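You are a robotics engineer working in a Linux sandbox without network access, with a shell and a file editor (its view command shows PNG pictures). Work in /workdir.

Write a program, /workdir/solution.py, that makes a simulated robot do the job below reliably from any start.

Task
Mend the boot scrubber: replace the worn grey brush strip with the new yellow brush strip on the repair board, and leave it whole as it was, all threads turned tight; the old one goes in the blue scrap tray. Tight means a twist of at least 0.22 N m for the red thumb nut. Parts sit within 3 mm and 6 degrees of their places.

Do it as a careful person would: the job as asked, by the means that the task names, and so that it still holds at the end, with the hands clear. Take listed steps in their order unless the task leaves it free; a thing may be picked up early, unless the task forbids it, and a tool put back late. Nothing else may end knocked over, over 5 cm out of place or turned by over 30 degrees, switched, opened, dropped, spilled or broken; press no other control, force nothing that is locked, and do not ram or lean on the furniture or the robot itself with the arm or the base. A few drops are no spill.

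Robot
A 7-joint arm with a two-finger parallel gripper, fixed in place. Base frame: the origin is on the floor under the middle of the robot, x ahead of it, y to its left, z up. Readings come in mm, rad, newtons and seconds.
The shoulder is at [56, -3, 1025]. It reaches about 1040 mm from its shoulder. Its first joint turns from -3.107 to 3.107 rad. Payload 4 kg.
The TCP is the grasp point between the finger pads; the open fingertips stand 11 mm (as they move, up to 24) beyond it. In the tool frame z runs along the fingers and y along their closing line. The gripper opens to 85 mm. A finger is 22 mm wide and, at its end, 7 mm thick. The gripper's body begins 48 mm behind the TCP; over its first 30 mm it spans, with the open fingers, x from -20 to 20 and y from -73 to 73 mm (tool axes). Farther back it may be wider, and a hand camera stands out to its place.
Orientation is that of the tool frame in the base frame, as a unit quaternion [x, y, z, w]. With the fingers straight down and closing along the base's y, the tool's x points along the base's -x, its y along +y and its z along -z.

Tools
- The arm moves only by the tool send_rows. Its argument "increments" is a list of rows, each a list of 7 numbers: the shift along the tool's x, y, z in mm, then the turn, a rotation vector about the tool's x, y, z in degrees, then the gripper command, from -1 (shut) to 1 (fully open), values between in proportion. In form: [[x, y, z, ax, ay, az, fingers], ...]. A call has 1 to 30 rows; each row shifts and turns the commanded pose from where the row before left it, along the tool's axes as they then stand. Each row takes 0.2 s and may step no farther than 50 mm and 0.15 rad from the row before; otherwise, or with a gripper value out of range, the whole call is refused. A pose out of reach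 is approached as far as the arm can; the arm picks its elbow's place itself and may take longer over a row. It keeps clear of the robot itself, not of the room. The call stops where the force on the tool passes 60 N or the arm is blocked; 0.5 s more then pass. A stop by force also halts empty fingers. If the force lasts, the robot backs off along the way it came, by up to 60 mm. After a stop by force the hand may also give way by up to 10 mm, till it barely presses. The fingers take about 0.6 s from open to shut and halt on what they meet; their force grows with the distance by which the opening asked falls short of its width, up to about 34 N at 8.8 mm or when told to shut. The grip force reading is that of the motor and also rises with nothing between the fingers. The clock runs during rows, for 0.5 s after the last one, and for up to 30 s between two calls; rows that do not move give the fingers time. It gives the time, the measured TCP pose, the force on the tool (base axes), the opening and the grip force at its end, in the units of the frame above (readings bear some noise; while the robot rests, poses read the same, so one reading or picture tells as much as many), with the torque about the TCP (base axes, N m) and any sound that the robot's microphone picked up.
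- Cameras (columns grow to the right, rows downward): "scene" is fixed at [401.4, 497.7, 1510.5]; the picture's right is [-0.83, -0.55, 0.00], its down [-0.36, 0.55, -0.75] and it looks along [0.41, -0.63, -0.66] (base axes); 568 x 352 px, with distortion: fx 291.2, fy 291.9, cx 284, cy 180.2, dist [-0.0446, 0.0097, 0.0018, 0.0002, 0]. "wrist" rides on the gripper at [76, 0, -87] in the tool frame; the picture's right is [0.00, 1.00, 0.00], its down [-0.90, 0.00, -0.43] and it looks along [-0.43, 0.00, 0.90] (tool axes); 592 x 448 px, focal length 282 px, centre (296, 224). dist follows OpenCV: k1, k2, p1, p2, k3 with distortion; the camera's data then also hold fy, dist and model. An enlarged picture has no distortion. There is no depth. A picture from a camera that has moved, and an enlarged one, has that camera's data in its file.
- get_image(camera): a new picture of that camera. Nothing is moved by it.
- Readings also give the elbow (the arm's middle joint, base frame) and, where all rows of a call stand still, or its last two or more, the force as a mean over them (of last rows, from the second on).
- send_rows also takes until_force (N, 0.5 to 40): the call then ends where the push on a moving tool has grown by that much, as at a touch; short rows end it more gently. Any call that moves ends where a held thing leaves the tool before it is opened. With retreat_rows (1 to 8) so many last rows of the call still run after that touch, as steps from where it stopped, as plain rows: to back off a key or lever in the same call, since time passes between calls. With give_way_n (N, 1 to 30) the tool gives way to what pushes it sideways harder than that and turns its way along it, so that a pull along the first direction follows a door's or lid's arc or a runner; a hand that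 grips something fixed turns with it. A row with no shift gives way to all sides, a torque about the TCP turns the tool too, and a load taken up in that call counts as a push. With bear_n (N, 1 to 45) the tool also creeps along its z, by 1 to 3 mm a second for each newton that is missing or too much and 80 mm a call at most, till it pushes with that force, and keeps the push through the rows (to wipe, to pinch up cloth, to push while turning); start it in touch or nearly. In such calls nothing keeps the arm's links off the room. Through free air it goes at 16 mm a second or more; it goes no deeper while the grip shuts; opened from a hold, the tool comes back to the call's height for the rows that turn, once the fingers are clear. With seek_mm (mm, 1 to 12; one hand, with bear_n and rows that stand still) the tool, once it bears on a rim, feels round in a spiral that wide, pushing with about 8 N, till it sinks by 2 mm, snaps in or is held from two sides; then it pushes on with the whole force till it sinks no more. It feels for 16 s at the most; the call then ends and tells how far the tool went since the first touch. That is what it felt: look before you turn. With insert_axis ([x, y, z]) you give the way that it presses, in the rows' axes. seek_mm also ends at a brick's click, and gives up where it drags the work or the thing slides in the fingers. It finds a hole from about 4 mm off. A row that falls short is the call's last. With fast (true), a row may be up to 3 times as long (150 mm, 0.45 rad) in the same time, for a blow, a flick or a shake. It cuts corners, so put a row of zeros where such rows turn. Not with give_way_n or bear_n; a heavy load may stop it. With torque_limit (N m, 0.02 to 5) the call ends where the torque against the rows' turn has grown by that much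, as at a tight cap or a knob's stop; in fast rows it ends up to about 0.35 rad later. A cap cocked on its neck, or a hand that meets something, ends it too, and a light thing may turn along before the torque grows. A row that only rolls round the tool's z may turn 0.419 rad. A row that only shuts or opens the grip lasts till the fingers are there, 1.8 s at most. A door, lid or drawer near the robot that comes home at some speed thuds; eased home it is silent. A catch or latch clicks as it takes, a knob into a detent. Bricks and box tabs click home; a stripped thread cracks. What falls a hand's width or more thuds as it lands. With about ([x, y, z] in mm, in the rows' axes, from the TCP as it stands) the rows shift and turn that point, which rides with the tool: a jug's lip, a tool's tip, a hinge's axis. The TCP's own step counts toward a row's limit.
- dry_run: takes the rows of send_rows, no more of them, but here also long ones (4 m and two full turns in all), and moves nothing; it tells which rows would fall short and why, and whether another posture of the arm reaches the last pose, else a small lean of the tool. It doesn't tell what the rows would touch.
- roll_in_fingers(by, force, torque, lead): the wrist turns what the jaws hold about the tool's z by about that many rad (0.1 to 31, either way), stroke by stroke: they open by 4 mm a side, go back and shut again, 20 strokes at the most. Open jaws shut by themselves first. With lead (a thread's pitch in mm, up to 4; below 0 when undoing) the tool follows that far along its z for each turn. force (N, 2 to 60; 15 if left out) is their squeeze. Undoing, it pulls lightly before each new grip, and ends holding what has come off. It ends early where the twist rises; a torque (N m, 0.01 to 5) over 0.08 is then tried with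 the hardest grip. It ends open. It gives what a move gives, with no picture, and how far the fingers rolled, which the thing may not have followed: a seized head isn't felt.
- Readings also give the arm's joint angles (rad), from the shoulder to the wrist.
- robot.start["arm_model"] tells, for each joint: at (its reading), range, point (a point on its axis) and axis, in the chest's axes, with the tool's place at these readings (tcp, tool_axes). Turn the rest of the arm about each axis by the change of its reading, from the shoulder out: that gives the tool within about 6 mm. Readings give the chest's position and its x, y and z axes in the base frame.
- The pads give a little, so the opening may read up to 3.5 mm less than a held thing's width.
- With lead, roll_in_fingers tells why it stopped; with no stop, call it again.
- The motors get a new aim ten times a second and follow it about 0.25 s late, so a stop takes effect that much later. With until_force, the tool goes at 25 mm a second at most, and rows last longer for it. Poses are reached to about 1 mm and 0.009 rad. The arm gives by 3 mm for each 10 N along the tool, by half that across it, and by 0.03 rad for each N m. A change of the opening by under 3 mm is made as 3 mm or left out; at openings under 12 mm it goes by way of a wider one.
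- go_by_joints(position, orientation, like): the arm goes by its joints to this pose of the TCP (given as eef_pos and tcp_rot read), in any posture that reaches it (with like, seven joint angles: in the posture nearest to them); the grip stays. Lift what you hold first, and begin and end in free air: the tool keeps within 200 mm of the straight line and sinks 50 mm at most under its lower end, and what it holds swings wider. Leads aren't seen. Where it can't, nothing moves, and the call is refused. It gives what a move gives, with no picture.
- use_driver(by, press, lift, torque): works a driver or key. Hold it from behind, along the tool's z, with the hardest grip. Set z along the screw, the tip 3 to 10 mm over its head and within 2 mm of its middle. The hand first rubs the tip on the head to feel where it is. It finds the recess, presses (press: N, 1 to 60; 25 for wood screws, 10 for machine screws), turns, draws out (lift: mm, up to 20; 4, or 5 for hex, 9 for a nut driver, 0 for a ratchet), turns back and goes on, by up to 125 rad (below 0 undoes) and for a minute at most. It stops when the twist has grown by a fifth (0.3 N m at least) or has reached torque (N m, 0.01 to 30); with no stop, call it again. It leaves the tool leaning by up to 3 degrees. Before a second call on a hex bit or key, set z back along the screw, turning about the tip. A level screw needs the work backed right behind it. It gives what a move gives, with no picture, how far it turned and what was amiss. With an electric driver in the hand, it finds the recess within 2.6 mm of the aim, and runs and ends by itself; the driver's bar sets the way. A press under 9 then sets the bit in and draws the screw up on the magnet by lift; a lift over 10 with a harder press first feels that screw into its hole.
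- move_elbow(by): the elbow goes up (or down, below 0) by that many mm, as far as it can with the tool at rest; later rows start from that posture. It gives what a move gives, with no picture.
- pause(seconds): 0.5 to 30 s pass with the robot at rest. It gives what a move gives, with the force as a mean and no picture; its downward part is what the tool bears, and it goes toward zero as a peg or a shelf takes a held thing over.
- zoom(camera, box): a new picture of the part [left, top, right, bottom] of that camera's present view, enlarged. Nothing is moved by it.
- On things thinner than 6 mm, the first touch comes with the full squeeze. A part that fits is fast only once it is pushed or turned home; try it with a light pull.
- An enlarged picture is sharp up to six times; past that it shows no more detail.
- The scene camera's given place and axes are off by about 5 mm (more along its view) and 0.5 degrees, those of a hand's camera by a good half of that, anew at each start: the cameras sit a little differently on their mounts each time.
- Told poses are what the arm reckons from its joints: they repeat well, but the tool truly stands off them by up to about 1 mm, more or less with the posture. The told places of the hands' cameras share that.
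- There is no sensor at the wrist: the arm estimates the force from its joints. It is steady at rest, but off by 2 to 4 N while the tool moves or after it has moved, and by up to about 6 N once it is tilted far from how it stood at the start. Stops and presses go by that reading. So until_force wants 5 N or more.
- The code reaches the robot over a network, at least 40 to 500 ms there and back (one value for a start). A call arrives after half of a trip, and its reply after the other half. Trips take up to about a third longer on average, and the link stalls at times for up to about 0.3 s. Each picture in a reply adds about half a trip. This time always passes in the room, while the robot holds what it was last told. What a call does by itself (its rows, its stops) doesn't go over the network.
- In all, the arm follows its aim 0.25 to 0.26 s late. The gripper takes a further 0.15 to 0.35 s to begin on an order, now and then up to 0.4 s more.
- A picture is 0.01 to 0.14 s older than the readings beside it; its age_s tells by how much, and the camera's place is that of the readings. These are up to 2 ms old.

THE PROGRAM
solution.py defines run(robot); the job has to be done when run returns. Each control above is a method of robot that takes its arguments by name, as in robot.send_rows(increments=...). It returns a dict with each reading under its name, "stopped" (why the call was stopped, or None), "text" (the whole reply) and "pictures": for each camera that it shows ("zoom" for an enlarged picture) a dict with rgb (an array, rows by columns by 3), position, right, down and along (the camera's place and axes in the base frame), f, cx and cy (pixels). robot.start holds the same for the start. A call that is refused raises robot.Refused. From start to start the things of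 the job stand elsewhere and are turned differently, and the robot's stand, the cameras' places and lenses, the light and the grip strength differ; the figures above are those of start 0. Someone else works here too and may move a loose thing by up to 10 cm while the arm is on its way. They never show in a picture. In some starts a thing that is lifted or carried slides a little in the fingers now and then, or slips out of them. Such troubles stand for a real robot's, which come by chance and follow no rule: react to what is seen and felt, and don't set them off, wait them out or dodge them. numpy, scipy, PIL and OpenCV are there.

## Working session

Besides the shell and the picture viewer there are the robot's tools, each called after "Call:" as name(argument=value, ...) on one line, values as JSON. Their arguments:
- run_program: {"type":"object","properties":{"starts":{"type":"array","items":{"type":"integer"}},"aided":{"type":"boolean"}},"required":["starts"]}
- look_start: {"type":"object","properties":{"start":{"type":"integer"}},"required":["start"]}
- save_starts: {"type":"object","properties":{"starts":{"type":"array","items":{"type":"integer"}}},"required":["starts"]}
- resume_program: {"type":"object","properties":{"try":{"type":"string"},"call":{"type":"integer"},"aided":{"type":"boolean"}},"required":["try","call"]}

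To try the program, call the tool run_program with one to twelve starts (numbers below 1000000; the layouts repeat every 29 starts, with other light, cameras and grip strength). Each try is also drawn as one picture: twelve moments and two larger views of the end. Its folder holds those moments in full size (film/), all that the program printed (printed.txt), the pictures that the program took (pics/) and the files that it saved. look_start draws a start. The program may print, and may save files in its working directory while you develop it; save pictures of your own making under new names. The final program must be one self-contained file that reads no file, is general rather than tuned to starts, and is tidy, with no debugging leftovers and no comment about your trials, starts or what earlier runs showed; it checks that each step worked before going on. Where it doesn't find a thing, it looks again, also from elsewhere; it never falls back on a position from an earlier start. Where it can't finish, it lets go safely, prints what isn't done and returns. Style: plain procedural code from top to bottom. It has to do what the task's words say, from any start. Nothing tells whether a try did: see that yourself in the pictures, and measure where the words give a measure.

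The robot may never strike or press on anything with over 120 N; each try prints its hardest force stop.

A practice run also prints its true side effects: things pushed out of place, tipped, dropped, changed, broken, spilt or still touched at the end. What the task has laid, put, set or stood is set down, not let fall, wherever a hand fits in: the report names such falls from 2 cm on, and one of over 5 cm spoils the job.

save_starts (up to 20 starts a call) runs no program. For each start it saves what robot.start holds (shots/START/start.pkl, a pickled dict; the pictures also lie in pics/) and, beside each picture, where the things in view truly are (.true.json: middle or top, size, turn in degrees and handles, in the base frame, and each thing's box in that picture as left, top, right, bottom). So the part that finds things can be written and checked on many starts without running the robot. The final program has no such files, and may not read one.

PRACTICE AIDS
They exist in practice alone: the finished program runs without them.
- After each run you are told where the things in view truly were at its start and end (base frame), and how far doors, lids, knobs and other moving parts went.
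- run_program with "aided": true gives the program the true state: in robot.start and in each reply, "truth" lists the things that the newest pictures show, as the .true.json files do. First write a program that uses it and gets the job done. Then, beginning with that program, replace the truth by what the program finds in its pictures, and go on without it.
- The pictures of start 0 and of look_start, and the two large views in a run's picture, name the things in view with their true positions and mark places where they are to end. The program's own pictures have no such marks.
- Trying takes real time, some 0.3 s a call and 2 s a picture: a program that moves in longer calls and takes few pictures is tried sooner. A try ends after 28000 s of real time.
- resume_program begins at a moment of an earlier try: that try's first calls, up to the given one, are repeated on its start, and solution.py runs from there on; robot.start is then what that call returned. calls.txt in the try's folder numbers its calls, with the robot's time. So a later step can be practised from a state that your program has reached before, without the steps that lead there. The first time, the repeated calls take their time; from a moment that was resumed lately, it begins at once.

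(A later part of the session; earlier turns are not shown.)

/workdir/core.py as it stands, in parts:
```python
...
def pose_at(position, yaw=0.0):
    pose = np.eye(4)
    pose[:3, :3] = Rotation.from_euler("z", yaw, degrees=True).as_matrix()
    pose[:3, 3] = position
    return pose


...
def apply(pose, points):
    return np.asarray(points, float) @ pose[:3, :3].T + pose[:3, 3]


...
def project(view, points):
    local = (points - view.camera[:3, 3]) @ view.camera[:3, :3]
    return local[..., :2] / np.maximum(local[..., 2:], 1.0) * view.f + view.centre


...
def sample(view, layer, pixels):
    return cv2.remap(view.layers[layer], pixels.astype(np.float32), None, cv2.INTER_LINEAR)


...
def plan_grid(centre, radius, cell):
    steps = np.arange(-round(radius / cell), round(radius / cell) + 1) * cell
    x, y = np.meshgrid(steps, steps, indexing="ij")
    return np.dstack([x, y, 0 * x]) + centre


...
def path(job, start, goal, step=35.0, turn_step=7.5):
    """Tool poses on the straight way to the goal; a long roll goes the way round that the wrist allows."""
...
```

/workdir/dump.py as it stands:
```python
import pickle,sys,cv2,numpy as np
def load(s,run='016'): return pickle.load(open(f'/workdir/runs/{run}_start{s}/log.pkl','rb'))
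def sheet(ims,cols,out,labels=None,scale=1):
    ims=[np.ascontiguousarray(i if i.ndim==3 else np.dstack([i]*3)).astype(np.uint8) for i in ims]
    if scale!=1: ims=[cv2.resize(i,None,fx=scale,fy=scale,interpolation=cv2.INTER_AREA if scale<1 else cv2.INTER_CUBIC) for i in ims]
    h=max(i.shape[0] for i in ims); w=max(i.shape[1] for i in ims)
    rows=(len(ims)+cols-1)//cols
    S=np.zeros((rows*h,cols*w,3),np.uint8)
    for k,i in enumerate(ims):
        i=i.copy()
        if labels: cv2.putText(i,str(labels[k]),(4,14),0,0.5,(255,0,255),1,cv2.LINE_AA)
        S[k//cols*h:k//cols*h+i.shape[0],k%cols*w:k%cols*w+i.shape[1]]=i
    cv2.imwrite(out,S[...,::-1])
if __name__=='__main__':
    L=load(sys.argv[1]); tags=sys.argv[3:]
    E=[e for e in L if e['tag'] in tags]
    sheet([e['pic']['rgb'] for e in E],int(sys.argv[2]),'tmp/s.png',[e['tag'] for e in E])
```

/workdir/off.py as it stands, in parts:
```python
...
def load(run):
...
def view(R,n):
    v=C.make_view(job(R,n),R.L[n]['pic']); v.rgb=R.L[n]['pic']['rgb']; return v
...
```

```bash
cd /workdir; cat tv.sh; cat rv.sh; cat devwrap.py | head -150; grep -n "handle\|stand_up\|Trying\|^L \|way \|find" runs/038_start132/trace.txt | sed -n 1,140p | cut -c1-220
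```

```text
#!/bin/bash
# tv.sh run pattern nth lines
f=runs/$1/trace.txt
a=$(grep -n "$2" $f | sed -n "${3:-1}p" | cut -d: -f1)
tail -n +$a $f | grep -v "choose_g\|> measure [a-z]* \|> lower\|> settle\|< measure\|< spot" | sed -E 's/ n[0-9]+ \[[^]]*\]//; s/ T \[[^]]*\]//; s/ j7 \S+//; s/stopped in row ([0-9]+): the (\w+).*/STOP\1 \2/; s/zoom \[0, 0, 592, 448\]/pic/; s/fit_edges ->/fit/' | tr -s ' ' | awk '/^ (fit|search|truth|< lower)/{printf "%s",$0; next}{printf "\n%s",$0}' | cut -c1-230 | head -${4:-60}; echo
#!/bin/bash
# rv.sh run : the recovery story of a run
grep -h "DROP\|LOCATED\|< plan_turn\|> stand_up\|fit_to_rays ->\|> handle" runs/$1/trace.txt | sed -E 's/^ +//; s/ thumb| side//; s/fit_to_rays -> \(.*,([-0-9.]+)\)/g\1/; s/< plan_turn //; s/LOCATED [a-z ]*</L </' | awk '/^g/{printf " %s",$0; next}{printf "\n%s",$0}' | grep -v "^> stand_up.*[a-z]$" | sed 's/^> stand_up [a-z ]* g/g/' | cut -c1-220 | tail -n +${2:-1} | head -${3:-40}; echo


# ======================= development wrapper (not part of the final program)
import warnings; warnings.simplefilter('ignore', UserWarning)
import pickle as _pk, time as _t, traceback as _tb, functools as _ft
_F = open('trace.txt', 'w'); _LOG = []; _D = [0]; _N = [0]; _T = {}; _SNAP = {}; _STEP = [0]
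def _fmt(x):
    if isinstance(x, np.ndarray) and x.shape == (4, 4):
        e = Rotation.from_matrix(x[:3, :3]).as_euler('ZYX', degrees=True)
        return '<%.1f %.1f %.1f|%.1f %.1f %.1f>' % (*x[:3, 3], *e)
    if isinstance(x, SimpleNamespace) and hasattr(x, 'grasp'): return 'way w%d tool %s lean %.0f -> %s lean %.0f' % (x.width, _fmt(x.start @ x.grasp @ turned((180, 0, 0))), lean_of(x.start @ x.grasp), _fmt(x.target), lean_of(x.target @ x.grasp))
    if isinstance(x, SimpleNamespace): return getattr(x, 'name', '')
    if isinstance(x, np.ndarray): return str(np.round(x, 2).tolist()) if x.size < 12 else ''
    if isinstance(x, (float, np.floating)): return '%.2f' % x
    if isinstance(x, tuple): return '(' + ','.join(map(_fmt, x)) + ')'
    if isinstance(x, (list, range)): return ''
    if callable(x): return x.__name__
    return str(x)
def _w(*a): print('  ' * _D[0] + ' '.join(map(str, a)), file=_F, flush=True)
def _traced(f, block):
    @_ft.wraps(f)
    def g(*a, **k):
        head = f.__name__ + ' ' + ' '.join(x for x in map(_fmt, a) if x)
        if f.__name__ in ('handle', 'stand_up', 'plan_turn'): _SNAP[_N[0], f.__name__] = _pk.dumps(({k: v for k, v in vars(a[0]).items() if k not in ('robot', 'reply')}, a[1], _STEP[0]))
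        if f.__name__ == 'handle': _STEP[0] += 1
        if f.__name__ == 'handle' and _STEP[0] > _STOP: raise RuntimeError('test end')
        if block: _w('>', head); _D[0] += 1
        t0 = _t.process_time()
        try: r = f(*a, **k)
        finally: _D[0] -= block
        if f.__name__ == 'locate':
            p = a[1]; h = apply(p.pose, corners(p)); c = apply(p.pose, (corners(p).min(0) + corners(p).max(0)) / 2)
            t = min((t for t in _T.get('t', []) if 'centre' in t and p.kind in t['name'].replace('brush strip', 'strip')), key=lambda t: np.linalg.norm(t['centre'] - c), default={})
            _w('LOCATED', p.name, _fmt(p.pose), 'c', c.round(1), 'tilt %.0f z %.1f %.1f' % (np.degrees(np.arccos(p.pose[2, 2])), h[:, 2].min(), h[:, 2].max()), '| truth', t.get('centre'), t.get('tilt'), t.get('foot_top_z'), 'cpu %.0f' % (_t.process_time() - t0))
        if f.__name__ == 'plan_turn': _w('cpu %.0f' % (_t.process_time() - t0))
        if not block: _w(f.__name__, '->', _fmt(r))
        elif r is not None: _w('<', f.__name__, _fmt(r))
        if f.__name__ == 'calibrate' and r: _w('mount', _fmt(a[0].mount), _fmt(a[0].frame.pose))
        if f.__name__ in ('measure', 'spot') and r is not None and _T.get('t'):
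            t = min((t for t in _T['t'] if 'centre' in t and a[1].kind in t['name'].replace('brush strip', 'strip')), key=lambda t: np.linalg.norm(np.array(t['centre'][:2]) - r[:2, 3]), default=None)
            if t: _w('   truth', t['centre'], t['yaw'], t['tilt'], t['foot_top_z'])
        return r
    return g
for _n in '''take_stock survey calibrate find_board find find_frame measure_frame measure pick_out_worn_strip handle pick_up reach_for settle lower
 sight_scrubber line_up slide_on_brush slide_in_strip feel_in centre_on tighten unscrew start_nut screw_on measure_stud park set_down put_in_tray put_in_seat slide_home sits_right sight_frame check_whole let_go spot stand_up locate turn_over plan_turn'''.split():
    if _n in globals(): globals()[_n] = _traced(globals()[_n], 1)
for _n in 'search fit_edges choose_grasp fit_to_rays'.split(): globals()[_n] = _traced(globals()[_n], 0)
class _Proxy:
    def __init__(s, r): s.r = r; s.start = r.start; s.Refused = r.Refused; s.last = r.start
    def __getattr__(s, name):
        def call(**k):
            _N[0] += 1
            if _N[0] > 1700: raise KeyboardInterrupt
            r = getattr(s.r, name)(**k)
            if r.get('pictures') and 'truth' in r: _T['t'] = r['truth']
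            if name == 'dry_run':
                if 'short' in r['text']: _w('#%d' % _N[0], r['text'][:150])
            elif 'eef_pos' in r:
                s.last = r; p = pose_at(r['eef_pos']); p[:3, :3] = Rotation.from_quat(r['tcp_rot']).as_matrix() @ np.diag([1., -1, -1])
                inc = np.array(k.get('increments', [[0] * 7]))
                ex = [x[:70] for x in r['text'].split('\n') if not x.startswith(('time', 'eef', 'tcp', 'force', 'ft_', 'opening', 'grasp', 'joint', 'elbow', 'chest', 'mean f', 'truth'))]
                _w('#%d t%.0f' % (_N[0], r['time']), 'n%d' % len(inc), np.round(inc[:, :6].sum(0), 1).tolist(), _fmt(p), 'F', r['force'], 'T', r['ft_torque'], 'o', r['opening'], 'g', r['grasp_force'], 'j7 %.2f' % r['joint angles'][6], *(['J', np.round(r['joint angles'], 1).tolist()] if max(abs(r['joint angles'][2]), abs(r['joint angles'][4])) > 1.5 or name == 'go_by_joints' else []), *ex)
            else:
                pic = dict(list(r['pictures'].values())[0]); pic['rgb'] = cv2.imencode('.png', pic['rgb'])[1]
                _LOG.append(dict(n=_N[0], pic=pic, truth=r.get('truth'), reply={q: s.last[q] for q in ('eef_pos', 'tcp_rot', 'opening', 'time')}))
                _w('#%d' % _N[0], name, k.get('box', ''))
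            return r
        return call
_go, _grip, _RNG, _CARRY = go, grip, [None], [None]
def grip(job, part, width=None):
    _grip(job, part, width)
    key = (_STEP[0], width is None)
    if key not in _DONE: _DONE.add(key); _CARRY[0] = _RNG[0].uniform(30, 450) if width is None and _RNG[0].random() < _DROP.get(part.kind, 0) else None
    if width is not None: _CARRY[0] = None
_DONE = set()
def go(job, goal, step=35.0, **o):
    if job.held and _CARRY[0] is not None:
        a = tool_pose(job); d = np.linalg.norm(goal[:3, 3] - a[:3, 3])
        if d > _CARRY[0]:
            ps = path(job, a, within_reach(job, goal), 5.0); _go(job, ps[int(_CARRY[0] / d * (len(ps) - 1))], step, **o); _CARRY[0] = None
            part, job.held = job.held, None; _w('DROP', part.name, _fmt(part.pose)); print('test drop', part.name, _fmt(part.pose))
            set_fingers(job, 70); raise LookupError(f'the {part.name} was dropped')
        _CARRY[0] -= d
    return _go(job, goal, step, **o)
_set_down = set_down
def set_down(job, target, *a):
    if job.held.kind in _TIP and (_STEP[0], 'tip') not in _DONE:
        _DONE.add((_STEP[0], 'tip')); part = job.held; p = apply(job.board.pose, (-60, -270 if _STEP[0] % 2 else -200, 160))
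        if part.kind == 'nut': travel(job, hand_over(pose_at(p), _RNG[0].uniform(60, 80))); _go(job, raised(tool_pose(job), -_RNG[0].uniform(30, 60)))
        else: _go(job, moved(raised(tool_pose(job), 30), (0, 0, 0, _RNG[0].choice([-1, 1]) * _RNG[0].uniform(30, 50), 0, 0)))
        job.held = None; _w('DROP', part.name, _fmt(part.pose)); print('test drop', part.name, _fmt(part.pose))
        set_fingers(job, 70); raise LookupError(f'the {part.name} was dropped')
    return _set_down(job, target, *a)
def _resume(robot):
    import base64
    d, part, step = _pk.loads(base64.b64decode(_RESUME)); job = SimpleNamespace(**d); job.robot = robot; job.reply = robot.start; _N[0] = _N0; job.missed = []; job.worn = getattr(job, 'worn', None)
    for p in job.parts:
        f = {'nut': lambda: new_nut(p.name, p.seat, p.rest), 'brush': lambda: new_side_brush(p.name, p.seat, p.rest), 'strip': lambda: new_strip(p.name, p.seat, *(['black'] if 'worn' in p.name else [])), 'tray': new_tray}[p.kind](); f.pose = p.pose; vars(p).update(vars(f))
    todo = [(p, put_aside) for p in job.nuts + job.brushes] + [('worn', put_in_tray), ('spare', put_in_seat)] + [(p, put_in_seat) for p in job.brushes[::-1]] + [(p, screw_on) for p in job.nuts]
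    if _KIND != 'handle':
        step -= 1
        for _ in range(3):
            try: stand_up(job, part, False); break
            except LookupError as e: print(e)
    _STEP[0] = step
    for p, put in todo[step:step + _MORE]:
        if not getattr(job, 'worn', None) and put is put_in_tray: pick_out_worn_strip(job)
        handle(job, getattr(job, p) if isinstance(p, str) else p, put)
    let_go(job)
_run = run
def run(robot):
    p = _Proxy(robot); _RNG[0] = np.random.default_rng(int(abs(np.sum(robot.start['joint angles'])) * 1000) + int(robot.start.get('pictures', {}).get('scene', {'rgb': np.zeros(1)})['rgb'].sum()) + _SEED)
    try: (_resume if _RESUME else _run)(p)
    except (Exception, KeyboardInterrupt): _tb.print_exc(limit=-4)
    finally:
        _pk.dump(_LOG, open('log.pkl', 'wb')); _pk.dump(_SNAP, open('snap.pkl', 'wb')); print('calls', _N[0], 'time', p.last['time'])
97:  > find_board 
101:  > find scrap tray
109:  > find new strip
117:> handle right thumb nut put_aside
296:> handle left thumb nut put_aside
464:> handle right side brush put_aside
515:> handle left side brush put_aside
555:  > stand_up left side brush False
585:    < plan_turn way w30 tool <635.9 -96.8 886.0|17.8 0.0 0.3> lean 0 -> <550.8 -190.6 830.9|-90.0 0.0 0.0> lean 0
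586:    > turn_over left side brush way w30 tool <635.9 -96.8 886.0|17.8 0.0 0.3> lean 0 -> <550.8 -190.6 830.9|-90.0 0.0 0.0> lean 0
649:    < plan_turn way w30 tool <551.9 -187.9 848.0|89.9 -4.5 2.5> lean 5 -> <550.8 -190.6 830.9|-90.0 0.0 0.0> lean 0
650:    > turn_over left side brush way w30 tool <551.9 -187.9 848.0|89.9 -4.5 2.5> lean 5 -> <550.8 -190.6 830.9|-90.0 0.0 0.0> lean 0
712:    < plan_turn way w30 tool <551.4 -189.5 848.4|89.7 -4.2 0.1> lean 4 -> <550.8 -190.6 830.9|-90.0 0.0 0.0> lean 0
713:    > turn_over left side brush way w30 tool <551.4 -189.5 848.4|89.7 -4.2 0.1> lean 4 -> <550.8 -190.6 830.9|-90.0 0.0 0.0> lean 0
734:  > stand_up left side brush True
765:    < plan_turn way w30 tool <549.4 -182.9 842.1|90.2 -1.3 -1.3> lean 2 -> <550.8 -190.6 830.9|-90.0 0.0 0.0> lean 0
766:    > turn_over left side brush way w30 tool <549.4 -182.9 842.1|90.2 -1.3 -1.3> lean 2 -> <550.8 -190.6 830.9|-90.0 0.0 0.0> lean 0
881:> handle worn strip put_in_tray
920:  > stand_up worn strip False
921:    > find scrap tray
1016:    > find scrap tray
1056:    > find scrap tray
1096:    > find scrap tray
1136:    > find scrap tray
1176:    > find scrap tray
1259:  > stand_up worn strip True
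1260:    > find scrap tray
1355:    > find scrap tray
1395:    > find scrap tray
1435:    > find scrap tray
1475:    > find scrap tray
1515:    > find scrap tray
1550:  > stand_up worn strip False
1551:    > find scrap tray
1607:      > find worn strip
1678:  > stand_up worn strip True
1679:    > find scrap tray
1753:      > find worn strip
1846:    > find scrap tray
1861:> handle new strip put_in_seat
1870:      > find new strip
1902:      > find new strip
1928:      > find new strip
1960:      > find new strip
2004:      > find new strip
2036:      > find new strip
2062:      > find new strip
2096:  > stand_up new strip False
2137:    < plan_turn way w36 tool <506.8 -430.4 807.1|-1.9 0.0 10.3> lean 10 -> <650.6 34.5 781.8|-179.9 0.0 131.0> lean 49
2138:    > turn_over new strip way w36 tool <506.8 -430.4 807.1|-1.9 0.0 10.3> lean 10 -> <650.6 34.5 781.8|-179.9 0.0 131.0> lean 49
2203:    < plan_turn way w18 tool <552.3 26.2 809.9|0.1 -29.9 -10.9> lean 32 -> <650.6 34.5 784.0|0.1 0.0 -35.0> lean 60
2204:    > turn_over new strip way w18 tool <552.3 26.2 809.9|0.1 -29.9 -10.9> lean 32 -> <650.6 34.5 784.0|0.1 0.0 -35.0> lean 60
2367:> handle left side brush put_in_seat
2378:      > find left side brush
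2419:  > stand_up left side brush False
2527:> handle right side brush put_in_seat
2596:  > stand_up right side brush False
2654:  > stand_up right side brush True
2759:> handle right thumb nut screw_on
2961:> handle left thumb nut screw_on
```

```bash
cd /workdir; cat runs/038_start132/printed.txt; sed -n 915,1016p runs/038_start132/trace.txt | grep -v choose_g | sed -E 's/ n[0-9]+ \[[^]]*\]//; s/ T \[[^]]*\]//; s/ j7 \S+//' | tr -s ' ' | cut -c1-170 | head -100; ls runs/038_start132 runs/038_start132/film
```

```text
test drop left side brush <656.3 -88.1 962.3|-156.6 -3.1 1.0>
Trying again: the left side brush was dropped.
Trying again: the left side brush slipped out of the fingers.
test drop worn strip <671.9 -5.1 911.9|133.7 -5.6 0.1>
Trying again: the worn strip was dropped.
Trying again: the worn strip slipped out of the fingers.
Trying again: the worn strip slipped out of the fingers.
Trying again: the fingers can't get round the new strip.
test drop left side brush <537.0 -222.8 925.8|-89.8 0.2 0.0>
Trying again: the left side brush was dropped.
test drop right side brush <699.5 -235.5 917.8|-0.1 0.0 0.1>
Trying again: the right side brush was dropped.
Trying again: the right side brush slipped out of the fingers.
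The right thumb nut is tight at about 0.42 N m.
The left thumb nut is tight at about 0.48 N m.
The scrubber is mended.
calls 1386 time 2570.5
 #425 t829 <672.9 -6.1 924.7|-46.3 -14.2 -0.1> F [1.6, -1.0, -0.9] o 35.9 g 32.7
 DROP worn strip <671.9 -5.1 911.9|133.7 -5.6 0.1>
 #426 t830 <673.0 -6.3 924.9|-46.3 -14.2 -0.1> F [1.5, -0.9, 0.1] o 70.5 g 0.1
 #427 t832 <673.0 -6.3 924.9|-46.3 -14.2 -0.1> F [1.6, -1.0, 0.1] o 79.2 g 0.2
 #428 t833 <666.2 0.9 963.5|-46.3 -14.3 -0.0> F [0.1, 0.2, -0.9] o 79.2 g 0.1
 > stand_up worn strip False
 > find scrap tray
 #429 t834 <666.6 0.1 981.1|-46.4 -14.3 -0.0> F [1.5, -0.2, -0.5] o 79.2 g 0.1
 #430 t836 <624.4 138.2 981.9|0.2 -19.9 -0.0> F [1.0, -0.3, 0.0] o 79.2 g 0.0
 #431 zoom [0, 0, 592, 448]
 > spot scrap tray [674.32, 137.14, 789.19] 200
 search -> (<674.3 139.1 788.9|0.0 0.0 0.0>,0.81)
 fit_edges -> (<673.7 138.0 790.8|-0.5 0.0 0.0>,0.81)
 < spot <673.7 138.0 790.8|-0.5 0.0 0.0>
 truth [675.0, 139.0, 774.0] -90.0 0 [759.0, 789.0]
 > locate worn strip
 #432 t839 <620.7 -6.4 1002.3|-0.3 -20.0 0.2> F [0.4, 2.1, 1.3] o 79.2 g 0.1
 #433 zoom [18, 0, 574, 421]
 #434 t841 <621.8 165.4 1004.3|0.2 -19.9 -0.0> F [1.6, 0.6, 0.8] o 79.2 g 0.1
 #435 zoom [40, 0, 592, 418]
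 #436 t844 <468.5 -5.3 1004.0|0.4 -44.9 -0.3> F [1.4, 0.1, -0.1] o 79.2 g 0.0
 #437 zoom [64, 0, 529, 352]
 #438 t848 <621.4 -176.2 1003.8|-0.2 -20.0 0.0> F [0.4, 0.1, 0.0] o 79.2 g 0.1 J [2.1, -0.7, 2.0, 1.5, 0.7, 1.0, -0.1]
 #439 zoom [0, 0, 553, 419]
 #440 t851 <782.2 -5.0 1004.3|0.0 -8.8 0.0> F [0.7, -0.9, 0.5] o 79.2 g 0.1 J [3.0, -1.1, 2.2, 0.2, 0.9, 1.7, -0.1]
 #441 zoom [42, 64, 550, 448]
 fit_to_rays -> (<702.8 144.0 784.1|-8.4 -2.6 -178.0>,0.98)
 #442 t857 <652.4 144.0 1004.4|0.4 -20.0 -0.1> F [0.9, 0.1, -1.3] o 79.2 g 0.0 J [2.9, -0.7, 2.2, 1.4, 0.8, 1.1, -0.8]
 #443 zoom [101, 42, 492, 338]
 #444 t859 <652.4 179.0 1004.0|-0.1 -19.9 -0.1> F [0.7, -0.8, -0.6] o 79.2 g 0.1 J [3.0, -0.7, 2.2, 1.3, 0.8, 1.1, -0.8]
 #445 zoom [131, 41, 523, 338]
 #446 t861 <471.8 143.9 1003.1|-0.3 -45.2 0.4> F [0.1, 0.1, -1.0] o 79.2 g 0.1 J [2.7, -0.0, 2.1, 2.3, 1.4, 0.4, -1.8]
 #447 zoom [136, 19, 458, 262]
 #448 t864 <652.9 -26.3 1004.3|0.3 -19.8 0.1> F [0.8, 0.9, -0.1] o 79.2 g 0.1 J [2.4, -0.8, 1.9, 1.5, 0.9, 1.1, -0.6]
 #449 zoom [0, 40, 392, 337]
 #450 t867 <790.3 124.8 1003.1|-0.7 -15.2 2.4> F [-0.4, -0.1, 1.1] o 79.2 g 0.1 J [3.1, -1.1, 1.8, 0.5, 1.2, 1.6, -0.4] out of reach, approached as far as the arm can: ro
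 #451 zoom [102, 150, 473, 431]
 fit_to_rays -> (<702.5 143.3 784.1|-8.2 -2.8 -179.8>,0.98)
 LOCATED worn strip <702.5 143.3 784.1|-8.2 -2.8 -179.8> c [702.5 143.3 783.1] tilt 177 z 760.8 807.5 | truth [702.0, 144.0, 784.0] 177 [761.0, 807.0] cpu 9
 #452 t875 <599.9 -80.7 1099.9|0.1 -20.2 -0.1> F [1.2, 0.0, -0.5] o 79.2 g 0.0
 #453 t878 <600.1 -80.1 1099.9|0.1 -20.1 -0.0> F [0.9, 0.9, -0.8] o 79.2 g 0.1 J [2.5, -0.3, 2.5, 1.4, 0.2, 1.1, 0.1] out of reach, approached as far as the arm can: row 
 #454 t885 <599.3 -79.8 1099.6|-0.0 -20.0 0.2> F [1.2, 1.7, 0.1] o 79.2 g 0.0 J [-0.2, 0.3, -0.0, 1.4, -0.1, 1.1, 0.2]
 > plan_turn worn strip
 cpu 18
 > pick_up worn strip
 > reach_for worn strip
 #455 t905 <599.4 -80.0 1099.7|-0.0 -20.0 0.2> F [1.4, 1.8, 0.2] o 42.4 g 0.0
 #456 t908 <702.9 141.0 915.8|-10.3 -19.7 6.1> F [0.1, 0.9, 0.5] o 42.4 g 0.1
 > measure worn strip <702.5 143.3 784.1|-8.2 0.0 0.0>
 #457 zoom [0, 0, 592, 448]
 fit_edges -> (<703.0 143.5 795.7|-8.1 -2.6 -0.0>,0.75)
 < measure <703.0 143.5 795.7|-8.1 -2.6 -0.0>
 truth [702.0, 144.0, 784.0] -8.0 177 [761.0, 807.0]
 #458 t909 <703.2 143.5 917.0|-8.2 -20.2 0.3> F [0.3, -0.1, 0.4] o 42.4 g 0.1
 > lower <703.0 143.5 849.7|-8.1 -20.0 180.0>
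 #459 t913 <702.1 143.6 849.8|-8.1 -20.3 -0.2> F [0.3, -0.2, -0.3] o 42.4 g 0.0
 < lower 0.06
 > measure worn strip <703.0 143.5 795.7|-8.1 0.0 0.0>
 #460 zoom [0, 0, 592, 448]
 fit_edges -> (<702.8 143.1 796.6|-8.1 -3.0 0.0>,1.00)
 < measure <702.8 143.1 796.6|-8.1 -3.0 0.0>
 truth [702.0, 144.0, 784.0] -8.0 177 [761.0, 807.0]
 > settle <702.8 143.1 850.6|-8.1 -20.0 180.0> 0.80
 #461 t914 <702.3 143.4 850.5|-8.0 -19.9 -0.1> F [0.0, -1.2, 0.1] o 42.4 g 0.1
 > lower <702.8 143.1 808.6|-8.1 -20.0 180.0>
 #462 t917 <702.9 143.0 808.4|-8.1 -19.9 -0.1> F [-0.2, 0.4, 0.5] o 42.4 g 0.0
 < lower -0.16
 > measure worn strip <702.8 143.1 796.6|-8.1 0.0 0.0>
 #463 zoom [0, 0, 592, 448]
 fit_edges -> (<702.6 143.2 797.8|-8.1 -3.3 -0.0>,1.00)
 < measure <702.6 143.2 797.8|-8.1 -3.3 -0.0>
 truth [702.0, 144.0, 784.0] -8.0 177 [761.0, 807.0]
 #464 t919 <703.0 143.1 808.8|-8.1 -19.9 -0.1> F [-0.1, 0.4, 0.5] o 35.9 g 32.5
 #465 t922 <702.3 143.5 918.0|-8.1 -20.0 -0.1> F [-0.9, 0.9, -1.3] o 35.9 g 32.8
 > put_in_tray worn strip
 #466 t923 <675.4 137.7 919.0|-0.4 -16.7 0.1> F [1.4, -0.4, -0.8] o 35.9 g 33.0
 > lower <674.7 138.0 835.8|-0.5 -16.6 -180.0>
 #467 t927 <675.3 138.1 834.9|-0.5 -16.7 0.1> F [1.0, -0.5, 0.1] o 35.9 g 32.6
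 < lower -0.87
 > measure scrap tray <673.7 138.0 790.8|-0.5 0.0 0.0>
 #468 zoom [0, 0, 592, 448]
 fit_edges -> (<674.3 138.9 788.9|-0.3 0.0 0.0>,0.91)
 < measure <674.3 138.9 788.9|-0.3 0.0 0.0>
 truth [675.0, 139.0, 774.0] -90.0 0 [759.0, 789.0]
 > set_down <673.7 138.0 782.8|-0.5 0.0 0.0>
 > lower <674.7 138.0 818.8|-0.5 -16.6 -180.0>
 #469 t929 <674.8 137.5 819.2|-0.5 -16.7 0.1> F [-0.6, 0.4, -0.8] o 35.9 g 32.4
 < lower 0.43
 > measure worn strip <673.8 137.5 808.2|-0.5 -0.1 0.1> [20.0, 20.0, 20.0, 0.0, 10.0, 0.5]
 #470 zoom [0, 0, 592, 448]
 fit_edges -> (<673.8 137.5 809.4|-0.5 0.6 0.1>,1.00)
 < measure <673.8 137.5 809.4|-0.5 0.6 0.1>
 truth [673.0, 138.0, 795.0] 0.0 179 [775.0, 815.0]
 > lower <674.6 138.0 780.6|-0.4 -17.2 180.0>
 #471 t931 <675.4 138.5 806.0|-0.3 -17.1 -0.2> F [0.3, -0.4, 1.0] o 35.9 g 32.2 stopped in row 5: the force on the tool changed by as much as was aske
 #472 t932 <675.2 138.2 806.0|-0.3 -17.1 -0.2> F [0.8, -0.8, 1.1] o 35.9 g 32.6 stopped in row 3: the force on the tool changed by as much as was aske
 < lower 25.38
 #473 t935 <675.8 138.1 917.0|-0.8 -16.6 0.1> F [0.0, -0.5, -2.5] o 35.9 g 32.8
 < set_down False
 > find scrap tray
runs/038_start132:
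calls.txt
film
film.png
log.pkl
pics
printed.txt
snap.pkl
solution.py
trace.txt

runs/038_start132/film:
00_0s.png
01_54s.png
02_133s.png
03_225s.png
04_350s.png
05_573s.png
06_878s.png
07_1084s.png
08_1342s.png
09_1653s.png
10_2256s.png
11_2571s.png
```

```bash
cd /workdir; for d in runs/0{2,3}*_start*; do f=$d/printed.txt; [ -f $f ] || continue; n=$(grep -c "test drop left side" $f); [ $n -gt 0 ] && echo "$(basename $d) $(grep 'test drop left side' $f | sed 's/test drop left side brush//' | tr '\n' ' ') => $(grep -h 'mended\|Stopped' $f | cut -c1-60)"; done; echo; echo natural; for d in runs/0*_start*; do f=$d/printed.txt; [ -f $f ] || continue; grep -q "test drop" $f && continue; grep -q "slipped" $f && echo "$(basename $d) $(grep slipped $f | sed 's/Trying again: the //; s/ slipped out.*//' | tr '\n' ',') => $(grep -h 'mended\|Stopped' $f | cut -c1-60)"; done; ls -d runs/0*_start* | wc -l
```

```text
025_start26  <547.2 -46.2 963.1|-122.9 -3.7 -0.6>  => Stopped: the worn strip couldn't be put in its place. Not do
036_start125  <485.3 -183.5 915.8|-90.1 0.1 -0.2>  => The scrubber is mended.
036_start127  <556.4 -151.6 963.4|-128.8 -4.5 -0.3>  => Stopped: the left side brush can't be found. Not done: put b
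036_start128  <651.1 35.5 958.3|179.7 0.1 0.2>  => 
037_start124  <485.7 -235.9 942.8|-90.0 0.2 -0.1>  => Stopped: the worn strip couldn't be put in its place. Not do
037_start129  <627.8 -89.4 961.9|-140.2 -4.2 0.4>  => The scrubber is mended.
038_start132  <656.3 -88.1 962.3|-156.6 -3.1 1.0>  <537.0 -222.8 925.8|-89.8 0.2 0.0>  => The scrubber is mended.
038_start134  <671.8 -22.2 964.2|-137.0 -4.2 0.7>  => Stopped: the left side brush can't be found. Not done: take 
038_start135  <532.5 -60.0 963.3|-115.3 -2.9 -0.8>  <591.5 -41.8 962.9|-148.0 -3.5 0.6>  => The scrubber is mended.
038_start136  <706.9 62.6 962.6|-156.9 -3.2 0.8>  <749.3 105.4 951.8|180.0 0.0 0.1>  => The scrubber is mended.
038_start137  <587.2 -134.3 895.9|-89.5 -0.1 0.1>  => The scrubber is mended.

natural
022_start17 left thumb nut, => Stopped: there is no free place for the worn strip. Not done
022_start23 right side brush,right side brush, => Stopped: the worn strip can't be found. Not done: lay the wo
022_start3 worn strip, => Stopped: the fingers can't get round the worn strip. Not don
022_start4 right side brush,left thumb nut,left thumb nut, => Stopped: the left thumb nut couldn't be put in its place. No
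023_start17 left side brush, => Stopped: the fingers can't get round the left side brush. No
023_start23 left side brush, => The scrubber is mended.
023_start3 new strip,right thumb nut,right thumb nut, => Stopped: the right thumb nut couldn't be put in its place. N
026_start17 right thumb nut,left side brush, => Stopped: the left side brush couldn't be put in its place. N
026_start23 right side brush,right side brush,right thumb nut, => The scrubber is mended.
026_start3 right side brush, => The scrubber is mended.
026_start4 right side brush, => The scrubber is mended.
031_start101 right side brush, => Stopped: the right side brush can't be found. Not done: put 
031_start108 right side brush, => The scrubber is mended.
032_start101 right side brush, => The scrubber is mended.
032_start17 new strip, => The scrubber is mended.
033_start113 worn strip, => The scrubber is mended.
033_start117 left side brush, => The scrubber is mended.
122
```

```bash
cd /workdir; sed -n '713,735p;1575,1610p' runs/038_start132/trace.txt | grep -v choose_g | sed -E 's/ n[0-9]+ \[[^]]*\]//; s/ j7 \S+//' | tr -s ' ' | cut -c1-230
```

```text
 > turn_over left side brush way w30 tool <551.4 -189.5 848.4|89.7 -4.2 0.1> lean 4 -> <550.8 -190.6 830.9|-90.0 0.0 0.0> lean 0
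 #318 t633 <599.7 -80.4 1099.6|-0.1 -20.0 -0.3> F [2.5, 0.8, -1.8] T [-0.2, 0.46, -0.05] o 41.6 g 0.1
 #319 t636 <551.9 -192.8 916.7|89.9 -4.5 -0.1> F [2.6, -0.1, 0.7] T [-0.15, 0.37, 0.03] o 41.6 g 0.1
 > lower <551.5 -193.8 908.3|89.7 -4.2 -179.9>
 #320 t638 <551.2 -193.5 908.2|89.5 -4.2 0.3> F [0.7, 0.3, -0.3] T [-0.14, 0.12, 0.13] o 41.6 g 0.1
 < lower -0.06
 > lower <551.4 -190.9 868.4|89.7 -4.2 -179.9>
 #321 t640 <551.6 -190.6 868.2|89.5 -4.2 0.3> F [0.4, 0.0, 1.4] T [-0.08, 0.01, 0.1] o 41.6 g 0.0
 < lower -0.17
 > settle <551.4 -190.9 868.4|89.7 -4.2 -179.9>
 > lower <551.4 -189.5 848.4|89.7 -4.2 -179.9>
 #322 t642 <551.0 -189.1 847.7|90.1 -4.4 -0.2> F [-0.1, -2.1, 0.6] T [0.16, 0.02, 0.06] o 41.6 g 0.1
 < lower -0.72
 > settle <551.4 -189.5 848.4|89.7 -4.2 -179.9>
 #323 t643 <551.9 -190.3 849.2|90.1 -4.4 -0.3> F [-0.3, -2.0, 0.8] T [0.18, 0.0, 0.05] o 41.6 g 0.0
 #324 t644 <551.2 -188.7 848.4|89.6 -4.0 -0.1> F [-0.5, -1.7, 1.3] T [0.12, -0.06, 0.01] o 41.6 g 0.0
 #325 t645 <551.8 -189.8 848.1|89.6 -4.0 -0.1> F [-0.4, -0.1, 0.8] T [-0.11, 0.03, 0.06] o 41.6 g 0.1
 #326 t647 <551.8 -189.7 848.1|89.6 -4.1 0.0> F [-0.6, -0.3, 1.1] T [-0.1, 0.02, 0.09] o 30.0 g 32.6
 #327 t648 <552.4 -189.8 893.3|89.6 -4.0 -0.2> F [1.9, 0.1, -0.5] T [-0.15, 0.24, 0.05] o 0.0 g 26.7 stopped in row 5: the held thing left the tool; the commanded pose is 
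 #328 t649 <552.3 -189.5 893.0|89.6 -4.0 -0.1> F [0.7, 0.1, -0.7] T [-0.15, 0.08, 0.07] o 44.1 g 0.1
 #329 t651 <551.9 -192.5 933.6|89.6 -4.0 -0.1> F [0.0, 0.3, -0.5] T [-0.13, 0.1, -0.01] o 44.1 g 0.1
 > stand_up left side brush True
 > locate left side brush
 #692 zoom [206, 44, 592, 336]
 #693 t1309 <469.7 -461.5 1003.8|-0.1 -44.9 0.1> F [0.7, 1.9, 1.7] T [-0.26, 0.51, -0.2] o 42.0 g 0.0
 #694 zoom [123, 76, 469, 338]
 #695 t1311 <551.4 -459.8 1003.8|0.4 -20.0 -0.4> F [-0.6, 0.8, 1.9] T [-0.29, 0.06, 0.01] o 42.0 g 0.0
 #696 zoom [103, 43, 489, 336]
 #697 t1313 <711.3 -460.8 1004.3|1.9 -17.5 -13.0> F [0.6, 0.3, 0.2] T [-0.22, 0.18, -0.12] o 42.0 g 0.0
 #698 zoom [76, 168, 446, 448]
 fit_to_rays -> (<601.6 -459.7 779.4|0.8 -0.1 -173.3>,0.91)
 LOCATED worn strip <601.6 -459.7 779.4|0.8 -0.1 -173.3> c [ 601.6 -459.6 778.4] tilt 173 z 757.9 799.5 | truth [602.0, -461.0, 777.0] 179 [759.0, 796.0] cpu 8
 #699 t1321 <598.8 -80.4 1100.5|-0.0 -20.3 0.1> F [0.2, 0.4, 1.2] T [-0.14, 0.08, -0.04] o 42.0 g 0.0
 #700 t1322 <598.9 -80.8 1100.3|-0.0 -20.1 0.1> F [0.1, 0.4, 1.2] T [-0.15, 0.09, -0.04] o 42.0 g 0.1 out of reach, approached as far as the arm can: row 1
 #701 t1324 <599.9 -79.8 1099.2|0.0 -20.0 0.0> F [0.3, -0.7, 1.1] T [-0.05, 0.13, 0.05] o 42.0 g 0.0 J [-0.2, 0.3, -0.0, 1.4, -0.1, 1.1, 0.2]
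 > plan_turn worn strip
 cpu 18
 > pick_up worn strip
 > reach_for worn strip
 #702 t1342 <599.9 -79.7 1099.2|-0.0 -20.0 0.1> F [0.3, -0.6, 1.2] T [-0.07, 0.15, 0.03] o 42.0 g 0.0
 #703 t1346 <601.0 -460.6 918.6|0.6 -20.1 0.1> F [1.1, 2.6, 0.3] T [-0.57, 0.24, -0.18] o 42.0 g 0.0
 > measure worn strip <601.6 -459.7 779.4|0.8 0.0 0.0>
 #704 zoom [0, 0, 592, 448]
 fit_edges -> (<604.6 -461.1 791.4|0.7 3.7 -0.0>,1.00)
 < measure <604.6 -461.1 791.4|0.7 3.7 -0.0>
 truth [602.0, -461.0, 777.0] 1.0 179 [759.0, 796.0]
 #705 t1348 <605.0 -460.4 916.2|1.1 -19.6 -0.1> F [0.1, 1.4, -1.0] T [-0.44, 0.05, -0.1] o 42.0 g 0.1
 > lower <604.6 -461.1 845.4|0.7 -20.0 180.0>
 #706 t1352 <604.9 -460.6 846.2|0.8 -20.1 -0.1> F [1.2, 0.9, 0.5] T [-0.24, 0.32, 0.03] o 42.0 g 0.0
 < lower 0.77
 > measure worn strip <604.6 -461.1 791.4|0.7 0.0 0.0>
 #707 zoom [0, 0, 592, 448]
 fit_edges -> (<606.7 -458.5 792.0|-0.5 3.8 -0.0>,0.35)
 > find worn strip
 #708 t1353 <604.8 -460.8 917.4|0.8 -20.1 -0.1> F [-0.4, 0.8, 1.7] T [-0.2, 0.15, -0.04] o 42.0 g 0.0
 #709 t1354 <553.6 -461.2 958.4|-0.2 -20.0 -0.2> F [0.2, 1.5, -1.1] T [-0.33, 0.03, -0.08] o 42.0 g 0.0
 #710 zoom [0, 0, 592, 448]
```

```bash
cd /workdir; cat off.py | head -50; cat ed.py; cat mk.py; cat tmp/rl.py; cat tmp/plan.py
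```

```text
"""offline helpers for logs of the dev wrapper"""
import pickle,re,cv2,numpy as np
from types import SimpleNamespace
import core as C
from dump import sheet
def load(run):
    L=pickle.load(open(f'/workdir/runs/{run}/log.pkl','rb'))
    for e in L:
        e['pic']['rgb']=cv2.imdecode(e['pic']['rgb'],1)
    txt=open(f'/workdir/runs/{run}/trace.txt').read()
    m=re.findall(r'mount (\[.*?\]) <(\S+) (\S+) (\S+)\|(\S+)',txt)
    R=SimpleNamespace(L={e['n']:e for e in L},txt=txt,name=run)
    if m:
        m=m[-1]; R.mount=np.array(eval(m[0])); R.frame=C.pose_at([float(x) for x in m[1:4]],float(m[4]))
    else: R.mount=np.zeros(6)
    g=[int(x) for x in re.findall(r'#(\d+) get_image',txt)]
    R.white=C.white_of(R.L[g[-1] if g else min(R.L)]['pic']['rgb'])
    return R
def job(R,n):
    e=R.L[n]; return SimpleNamespace(white=R.white,mount=R.mount,reply=e['reply'],held=None)
def view(R,n):
    v=C.make_view(job(R,n),R.L[n]['pic']); v.rgb=R.L[n]['pic']['rgb']; return v
def overlay(v,edges,pose,reach=0.8,s=2):
    im=cv2.resize(v.rgb,None,fx=s,fy=s,interpolation=cv2.INTER_CUBIC)
    seen=cv2.resize(v.layers['seen'],None,fx=s,fy=s); im=(im*(0.6+0.4*seen[...,None])).astype(np.uint8)
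    t=C.trace_edges(v,edges,pose,reach); px=C.project(v,C.apply(pose,t[:,:3])); miss=np.sum((px-t[:,3:5])*t[:,5:7],1)
    for r,p,m in zip(t,px,miss):
        col=(0,255,0) if r[7] and abs(m)<0.7 else (255,0,0) if r[7] else (255,0,255)
        cv2.circle(im,tuple(int(round(x)) for x in (p+0.5)*s-0.5),1,col,-1)
    return im,t,miss
def show(R,ns,cols=2,out='tmp/s.png',scale=1):
    sheet([R.L[n]['pic']['rgb'] for n in ns],cols,out,ns,scale)
s=open('/workdir/core.py').read()
def rep(a,b):
    global s
    assert s.count(a)==1,(a,s.count(a)); s=s.replace(a,b)
def between(a,b,new):
    global s
    assert s.count(a)==1,(a,s.count(a))
    i=s.index(a); j=s.index(b,i); s=s[:i]+new+s[j:]
def save(): open('/workdir/core.py','w').write(s)
"""mk.py [drop=nut:1,brush:.5] [seed=1] [resume=RUN:N] [more=0]"""
import sys,pickle,base64,ast
o=dict(a.split('=') for a in sys.argv[1:])
drop={k:float(v) for k,v in (x.split(':') for x in o['drop'].split(','))} if 'drop' in o else {}
cfg=f"_DROP={drop}; _SEED={o.get('seed',0)}; _MORE={o.get('more',0)}; _TIP={o.get('tip','')!r}; _STOP={o.get('stop',99)}; _RESUME=None\n"
if 'resume' in o:
    run,n=o['resume'].split(':'); S=pickle.load(open(f'runs/{run}/snap.pkl','rb')); k=[k for k in S if k[0]==int(n)]
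    if not k: sys.exit(str(list(S)))
    cfg+=f"_RESUME={base64.b64encode(S[k[0]])!r}; _KIND={k[0][1]!r}; _N0={n}\n"
src=open('core.py').read()+open('devwrap.py').read()+cfg
ast.parse(src); open('solution.py','w').write(src); print(len(open('core.py').readlines()),'lines')
import sys; sys.path.insert(0,'/workdir')
from loc import *
for a in sys.argv[1:]:
    run,_,idx=a.partition(':'); R=load(run); L=list(locates(R))
    for i in (map(int,idx.split(',')) if idx else range(len(L))):
        k,ns,pose,tr=L[i]; job,part=restore(R,k); t=time.time()
        c=np.append(part.pose[:2,3],job.board.pose[2,3]+30)
        p,g=refit(R,job,part,ns[:5] if pose is None else ns[-10:-5],c,200); s='1st %s g %.2f'%(tell(part,p),g) if p is not None else 'none'
        if pose is not None: p,g=refit(R,job,part,ns[-5:],C.apply(pose,-part.height/2*C.UP),30+part.length/2,[p] if p is not None else [])
        print(run[4:],i,part.name,s,'2nd',tell(part,p),'g %.2f |'%g,tr,'%.0fs'%(time.time()-t))
import sys; sys.path.insert(0,'/workdir')
import core as C, numpy as np, time, warnings; warnings.simplefilter('ignore')
from types import SimpleNamespace as S
from reg import fmt
class Rb:
    def dry_run(s,**k): assert len(k['increments'])<=30; return {'text':'ok'}
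sx,sy=map(int,sys.argv[1:3])
job=S(robot=Rb(),shoulder=np.array([60,0,1025.]),held=None,missed=[],reply={'eef_pos':[600,-100,1000],'tcp_rot':[1,0,0,0]})
C.lay_out(job,C.pose_at((sx,sy,759))); job.board=C.new_board(); job.board.pose=C.pose_at((sx-25,sy,759))
job.tray=C.new_tray(); job.tray.pose=C.pose_at((sx-25,sy+278,789)); job.spare=C.new_strip('new',None); job.spare.pose=C.pose_at((sx-25,sy+175,777)); job.parts+=[job.tray,job.spare]
for p in job.nuts+job.brushes: p.pose=C.raised(job.frame.pose@p.rest,p.height)
def rest(part,x,y,yaw,rot):
    p=C.pose_at((sx+x,sy+y,759),yaw)@C.turned(rot); return C.raised(p,759-C.apply(p,C.corners(part))[:,2].min())
cases=[(job.nuts[0],(180,0,0),(-68,-142),0),(job.nuts[1],(180,0,0),(60,135),0)]+[(job.brushes[0],r,(-40,-250),20) for r in ((-90,0,0),(-50,0,0),(90,0,0),(180,0,0),(0,90,0))]+[(job.spare,r,(-40,180),0) for r in ((90,0,0),(131,0,0),(180,0,0))]
for part,rot,xy,yaw in cases:
    for p in job.brushes: p.pose=C.seat_of(job,p) if part.kind=='nut' else C.raised(job.frame.pose@p.rest,p.height)
    old=part.pose; part.pose=rest(part,*xy,yaw,rot)
    for i in range(5):
        t=time.time(); w=C.plan_turn(job,part)
        if w is None: print(part.name,rot,'NONE',time.time()-t); break
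        print(part.name[6:],rot,'w',w.width,'at',w.grasp[:3,3].round(),'lean %.0f -> %.0f'%(C.lean_of(w.start@w.grasp),C.lean_of(w.target@w.grasp)),fmt(w.target),'%.1fs'%(time.time()-t))
        part.pose=w.target
        if w.target[2,2]>0.8: break
    part.pose=old
```

```bash
cd /workdir; cat > tmp/yel.py <<'EOF'
import sys,glob,os,re; sys.path.insert(0,'/workdir')
from off import *
def share(v,pose,col):
    px=C.project(v,C.apply(pose,C.plan_grid((0,0,14),6,1.0)*[8,1,1])); s=C.sample(v,'seen',px)
    return (C.sample(v,col,px)*s).sum()/max(s.sum(),1), s.mean()
for d in sorted(glob.glob('runs/03[138]_*')):
    run=os.path.basename(d)
    try: R=load(run)
    except Exception as e: continue
    out={}
    for m in re.finditer(r'#(\d+) zoom \[0, 0, 592, 448\]\n(?:[^#]*?)< (?:measure|spot) <(\S+) (\S+) (\S+)\|(\S+)',R.txt):
        pre=R.txt[max(0,m.start()-200):m.end()]
        names=re.findall(r'> (?:measure|spot) (new|worn) strip|> (?:measure|spot) \w+',pre)
        if not names or not names[-1]: continue
        v=view(R,int(m[1])); pose=C.pose_at([float(x) for x in m.groups()[1:4]],float(m[5]))
        if np.linalg.norm(v.camera[:3,3]-pose[:3,3])<200: continue
        y,s=share(v,pose,'yellow'); b,_=share(v,pose,'black'); w,_=share(v,pose,'wood')
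        out.setdefault(names[-1],[]).append('%.2f/%.2f/%.2f'%(y,b,w))
    print(run[4:],{k:v[:3] for k,v in out.items()})
EOF
python3 tmp/yel.py 2>&1 | cut -c1-170
```

```text
start100 {'new': ['0.74/0.19/0.06', '0.74/0.15/0.10'], 'worn': ['0.01/0.66/0.01', '0.00/0.78/0.00']}
start101 {'new': ['0.79/0.08/0.15', '0.71/0.13/0.14'], 'worn': ['0.01/0.86/0.00', '0.01/0.66/0.01']}
start102 {'new': ['0.83/0.12/0.11', '0.77/0.18/0.08'], 'worn': ['0.00/0.67/0.01', '0.00/0.69/0.00']}
start103 {'new': ['0.91/0.05/0.06', '0.83/0.12/0.11'], 'worn': ['0.00/0.87/0.00', '0.00/0.76/0.00']}
start104 {'new': ['0.84/0.14/0.03', '0.76/0.19/0.04'], 'worn': ['0.00/0.87/0.00', '0.00/0.89/0.00']}
start105 {'new': ['0.87/0.09/0.02'], 'worn': ['0.00/0.96/0.00']}
start106 {'new': ['0.86/0.12/0.03', '0.81/0.17/0.05'], 'worn': ['0.00/0.91/0.00', '0.00/0.92/0.00']}
start107 {'new': ['0.80/0.14/0.04', '0.76/0.13/0.09'], 'worn': ['0.02/0.91/0.00', '0.01/0.96/0.00']}
start108 {'new': ['0.65/0.22/0.10', '0.71/0.20/0.05'], 'worn': ['0.01/0.87/0.00', '0.01/0.94/0.00']}
start109 {'new': ['0.93/0.01/0.06', '0.84/0.11/0.07'], 'worn': ['0.00/0.74/0.00', '0.00/0.81/0.00']}
start110 {'new': ['0.82/0.07/0.08', '0.79/0.10/0.11'], 'worn': ['0.02/0.73/0.00', '0.02/0.48/0.03']}
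start111 {'new': ['0.85/0.08/0.06', '0.73/0.19/0.07'], 'worn': ['0.00/0.86/0.00', '0.00/0.78/0.00']}
start112 {'new': ['0.75/0.13/0.16', '0.84/0.07/0.17'], 'worn': ['0.00/0.60/0.01', '0.00/0.32/0.09']}
start113 {'new': ['0.75/0.16/0.07', '0.78/0.12/0.08'], 'worn': ['0.01/0.88/0.00', '0.01/0.81/0.00', '0.00/0.88/0.00']}
start114 {'new': ['0.93/0.06/0.02', '0.82/0.15/0.06'], 'worn': ['0.00/0.97/0.00', '0.00/0.92/0.00']}
start115 {'new': ['0.69/0.21/0.07', '0.72/0.17/0.10'], 'worn': ['0.01/0.85/0.00', '0.01/0.89/0.00']}
start116 {'new': ['0.89/0.09/0.02', '0.85/0.10/0.06'], 'worn': ['0.01/0.89/0.00', '0.01/0.84/0.00']}
start117 {'new': ['0.89/0.03/0.09', '0.84/0.06/0.10'], 'worn': ['0.02/0.92/0.00', '0.01/0.79/0.00']}
start118 {'new': ['0.91/0.08/0.03', '0.83/0.13/0.03'], 'worn': ['0.00/0.97/0.00', '0.00/0.90/0.00']}
start119 {'new': ['0.94/0.02/0.05', '0.87/0.06/0.09'], 'worn': ['0.00/0.74/0.00', '0.00/0.88/0.00']}
start120 {'new': ['0.69/0.14/0.13', '0.66/0.22/0.09'], 'worn': ['0.01/0.89/0.00', '0.01/0.88/0.00']}
start121 {'new': ['0.76/0.16/0.08', '0.73/0.20/0.06'], 'worn': ['0.00/0.91/0.00', '0.00/0.87/0.00']}
start122 {'new': ['0.96/0.03/0.02', '0.92/0.06/0.08'], 'worn': ['0.00/0.91/0.00', '0.00/0.87/0.00']}
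start123 {'new': ['0.83/0.10/0.03', '0.82/0.14/0.04'], 'worn': ['0.00/0.98/0.00', '0.00/0.93/0.00']}
start130 {'new': ['0.87/0.07/0.08', '0.80/0.13/0.05', '0.79/0.13/0.09'], 'worn': ['0.00/0.86/0.00', '0.00/0.86/0.00']}
start131 {'new': ['0.81/0.10/0.07', '0.81/0.09/0.16', '0.80/0.11/0.10'], 'worn': ['0.00/0.59/0.02', '0.00/0.59/0.02']}
start132 {'new': ['0.88/0.09/0.05', '0.00/0.00/0.00', '0.00/0.04/0.00'], 'worn': ['0.00/0.80/0.00', '0.00/0.00/1.00', '0.00/0.00/1.00']}
start133 {'new': ['0.77/0.15/0.06', '0.70/0.20/0.08'], 'worn': ['0.02/0.92/0.00', '0.01/0.82/0.00', '0.02/0.88/0.00']}
start134 {'new': ['0.76/0.12/0.10']}
start135 {'new': ['0.85/0.11/0.03', '0.77/0.17/0.07'], 'worn': ['0.00/0.64/0.01', '0.00/0.91/0.00']}
start136 {'new': ['0.82/0.14/0.03', '0.85/0.09/0.11', '0.84/0.11/0.10'], 'worn': ['0.00/0.76/0.01', '0.00/0.49/0.05', '0.00/0.70/0.01']}
start137 {'new': ['0.85/0.11/0.07', '0.83/0.11/0.10'], 'worn': ['0.00/0.88/0.00', '0.00/0.75/0.00']}
```

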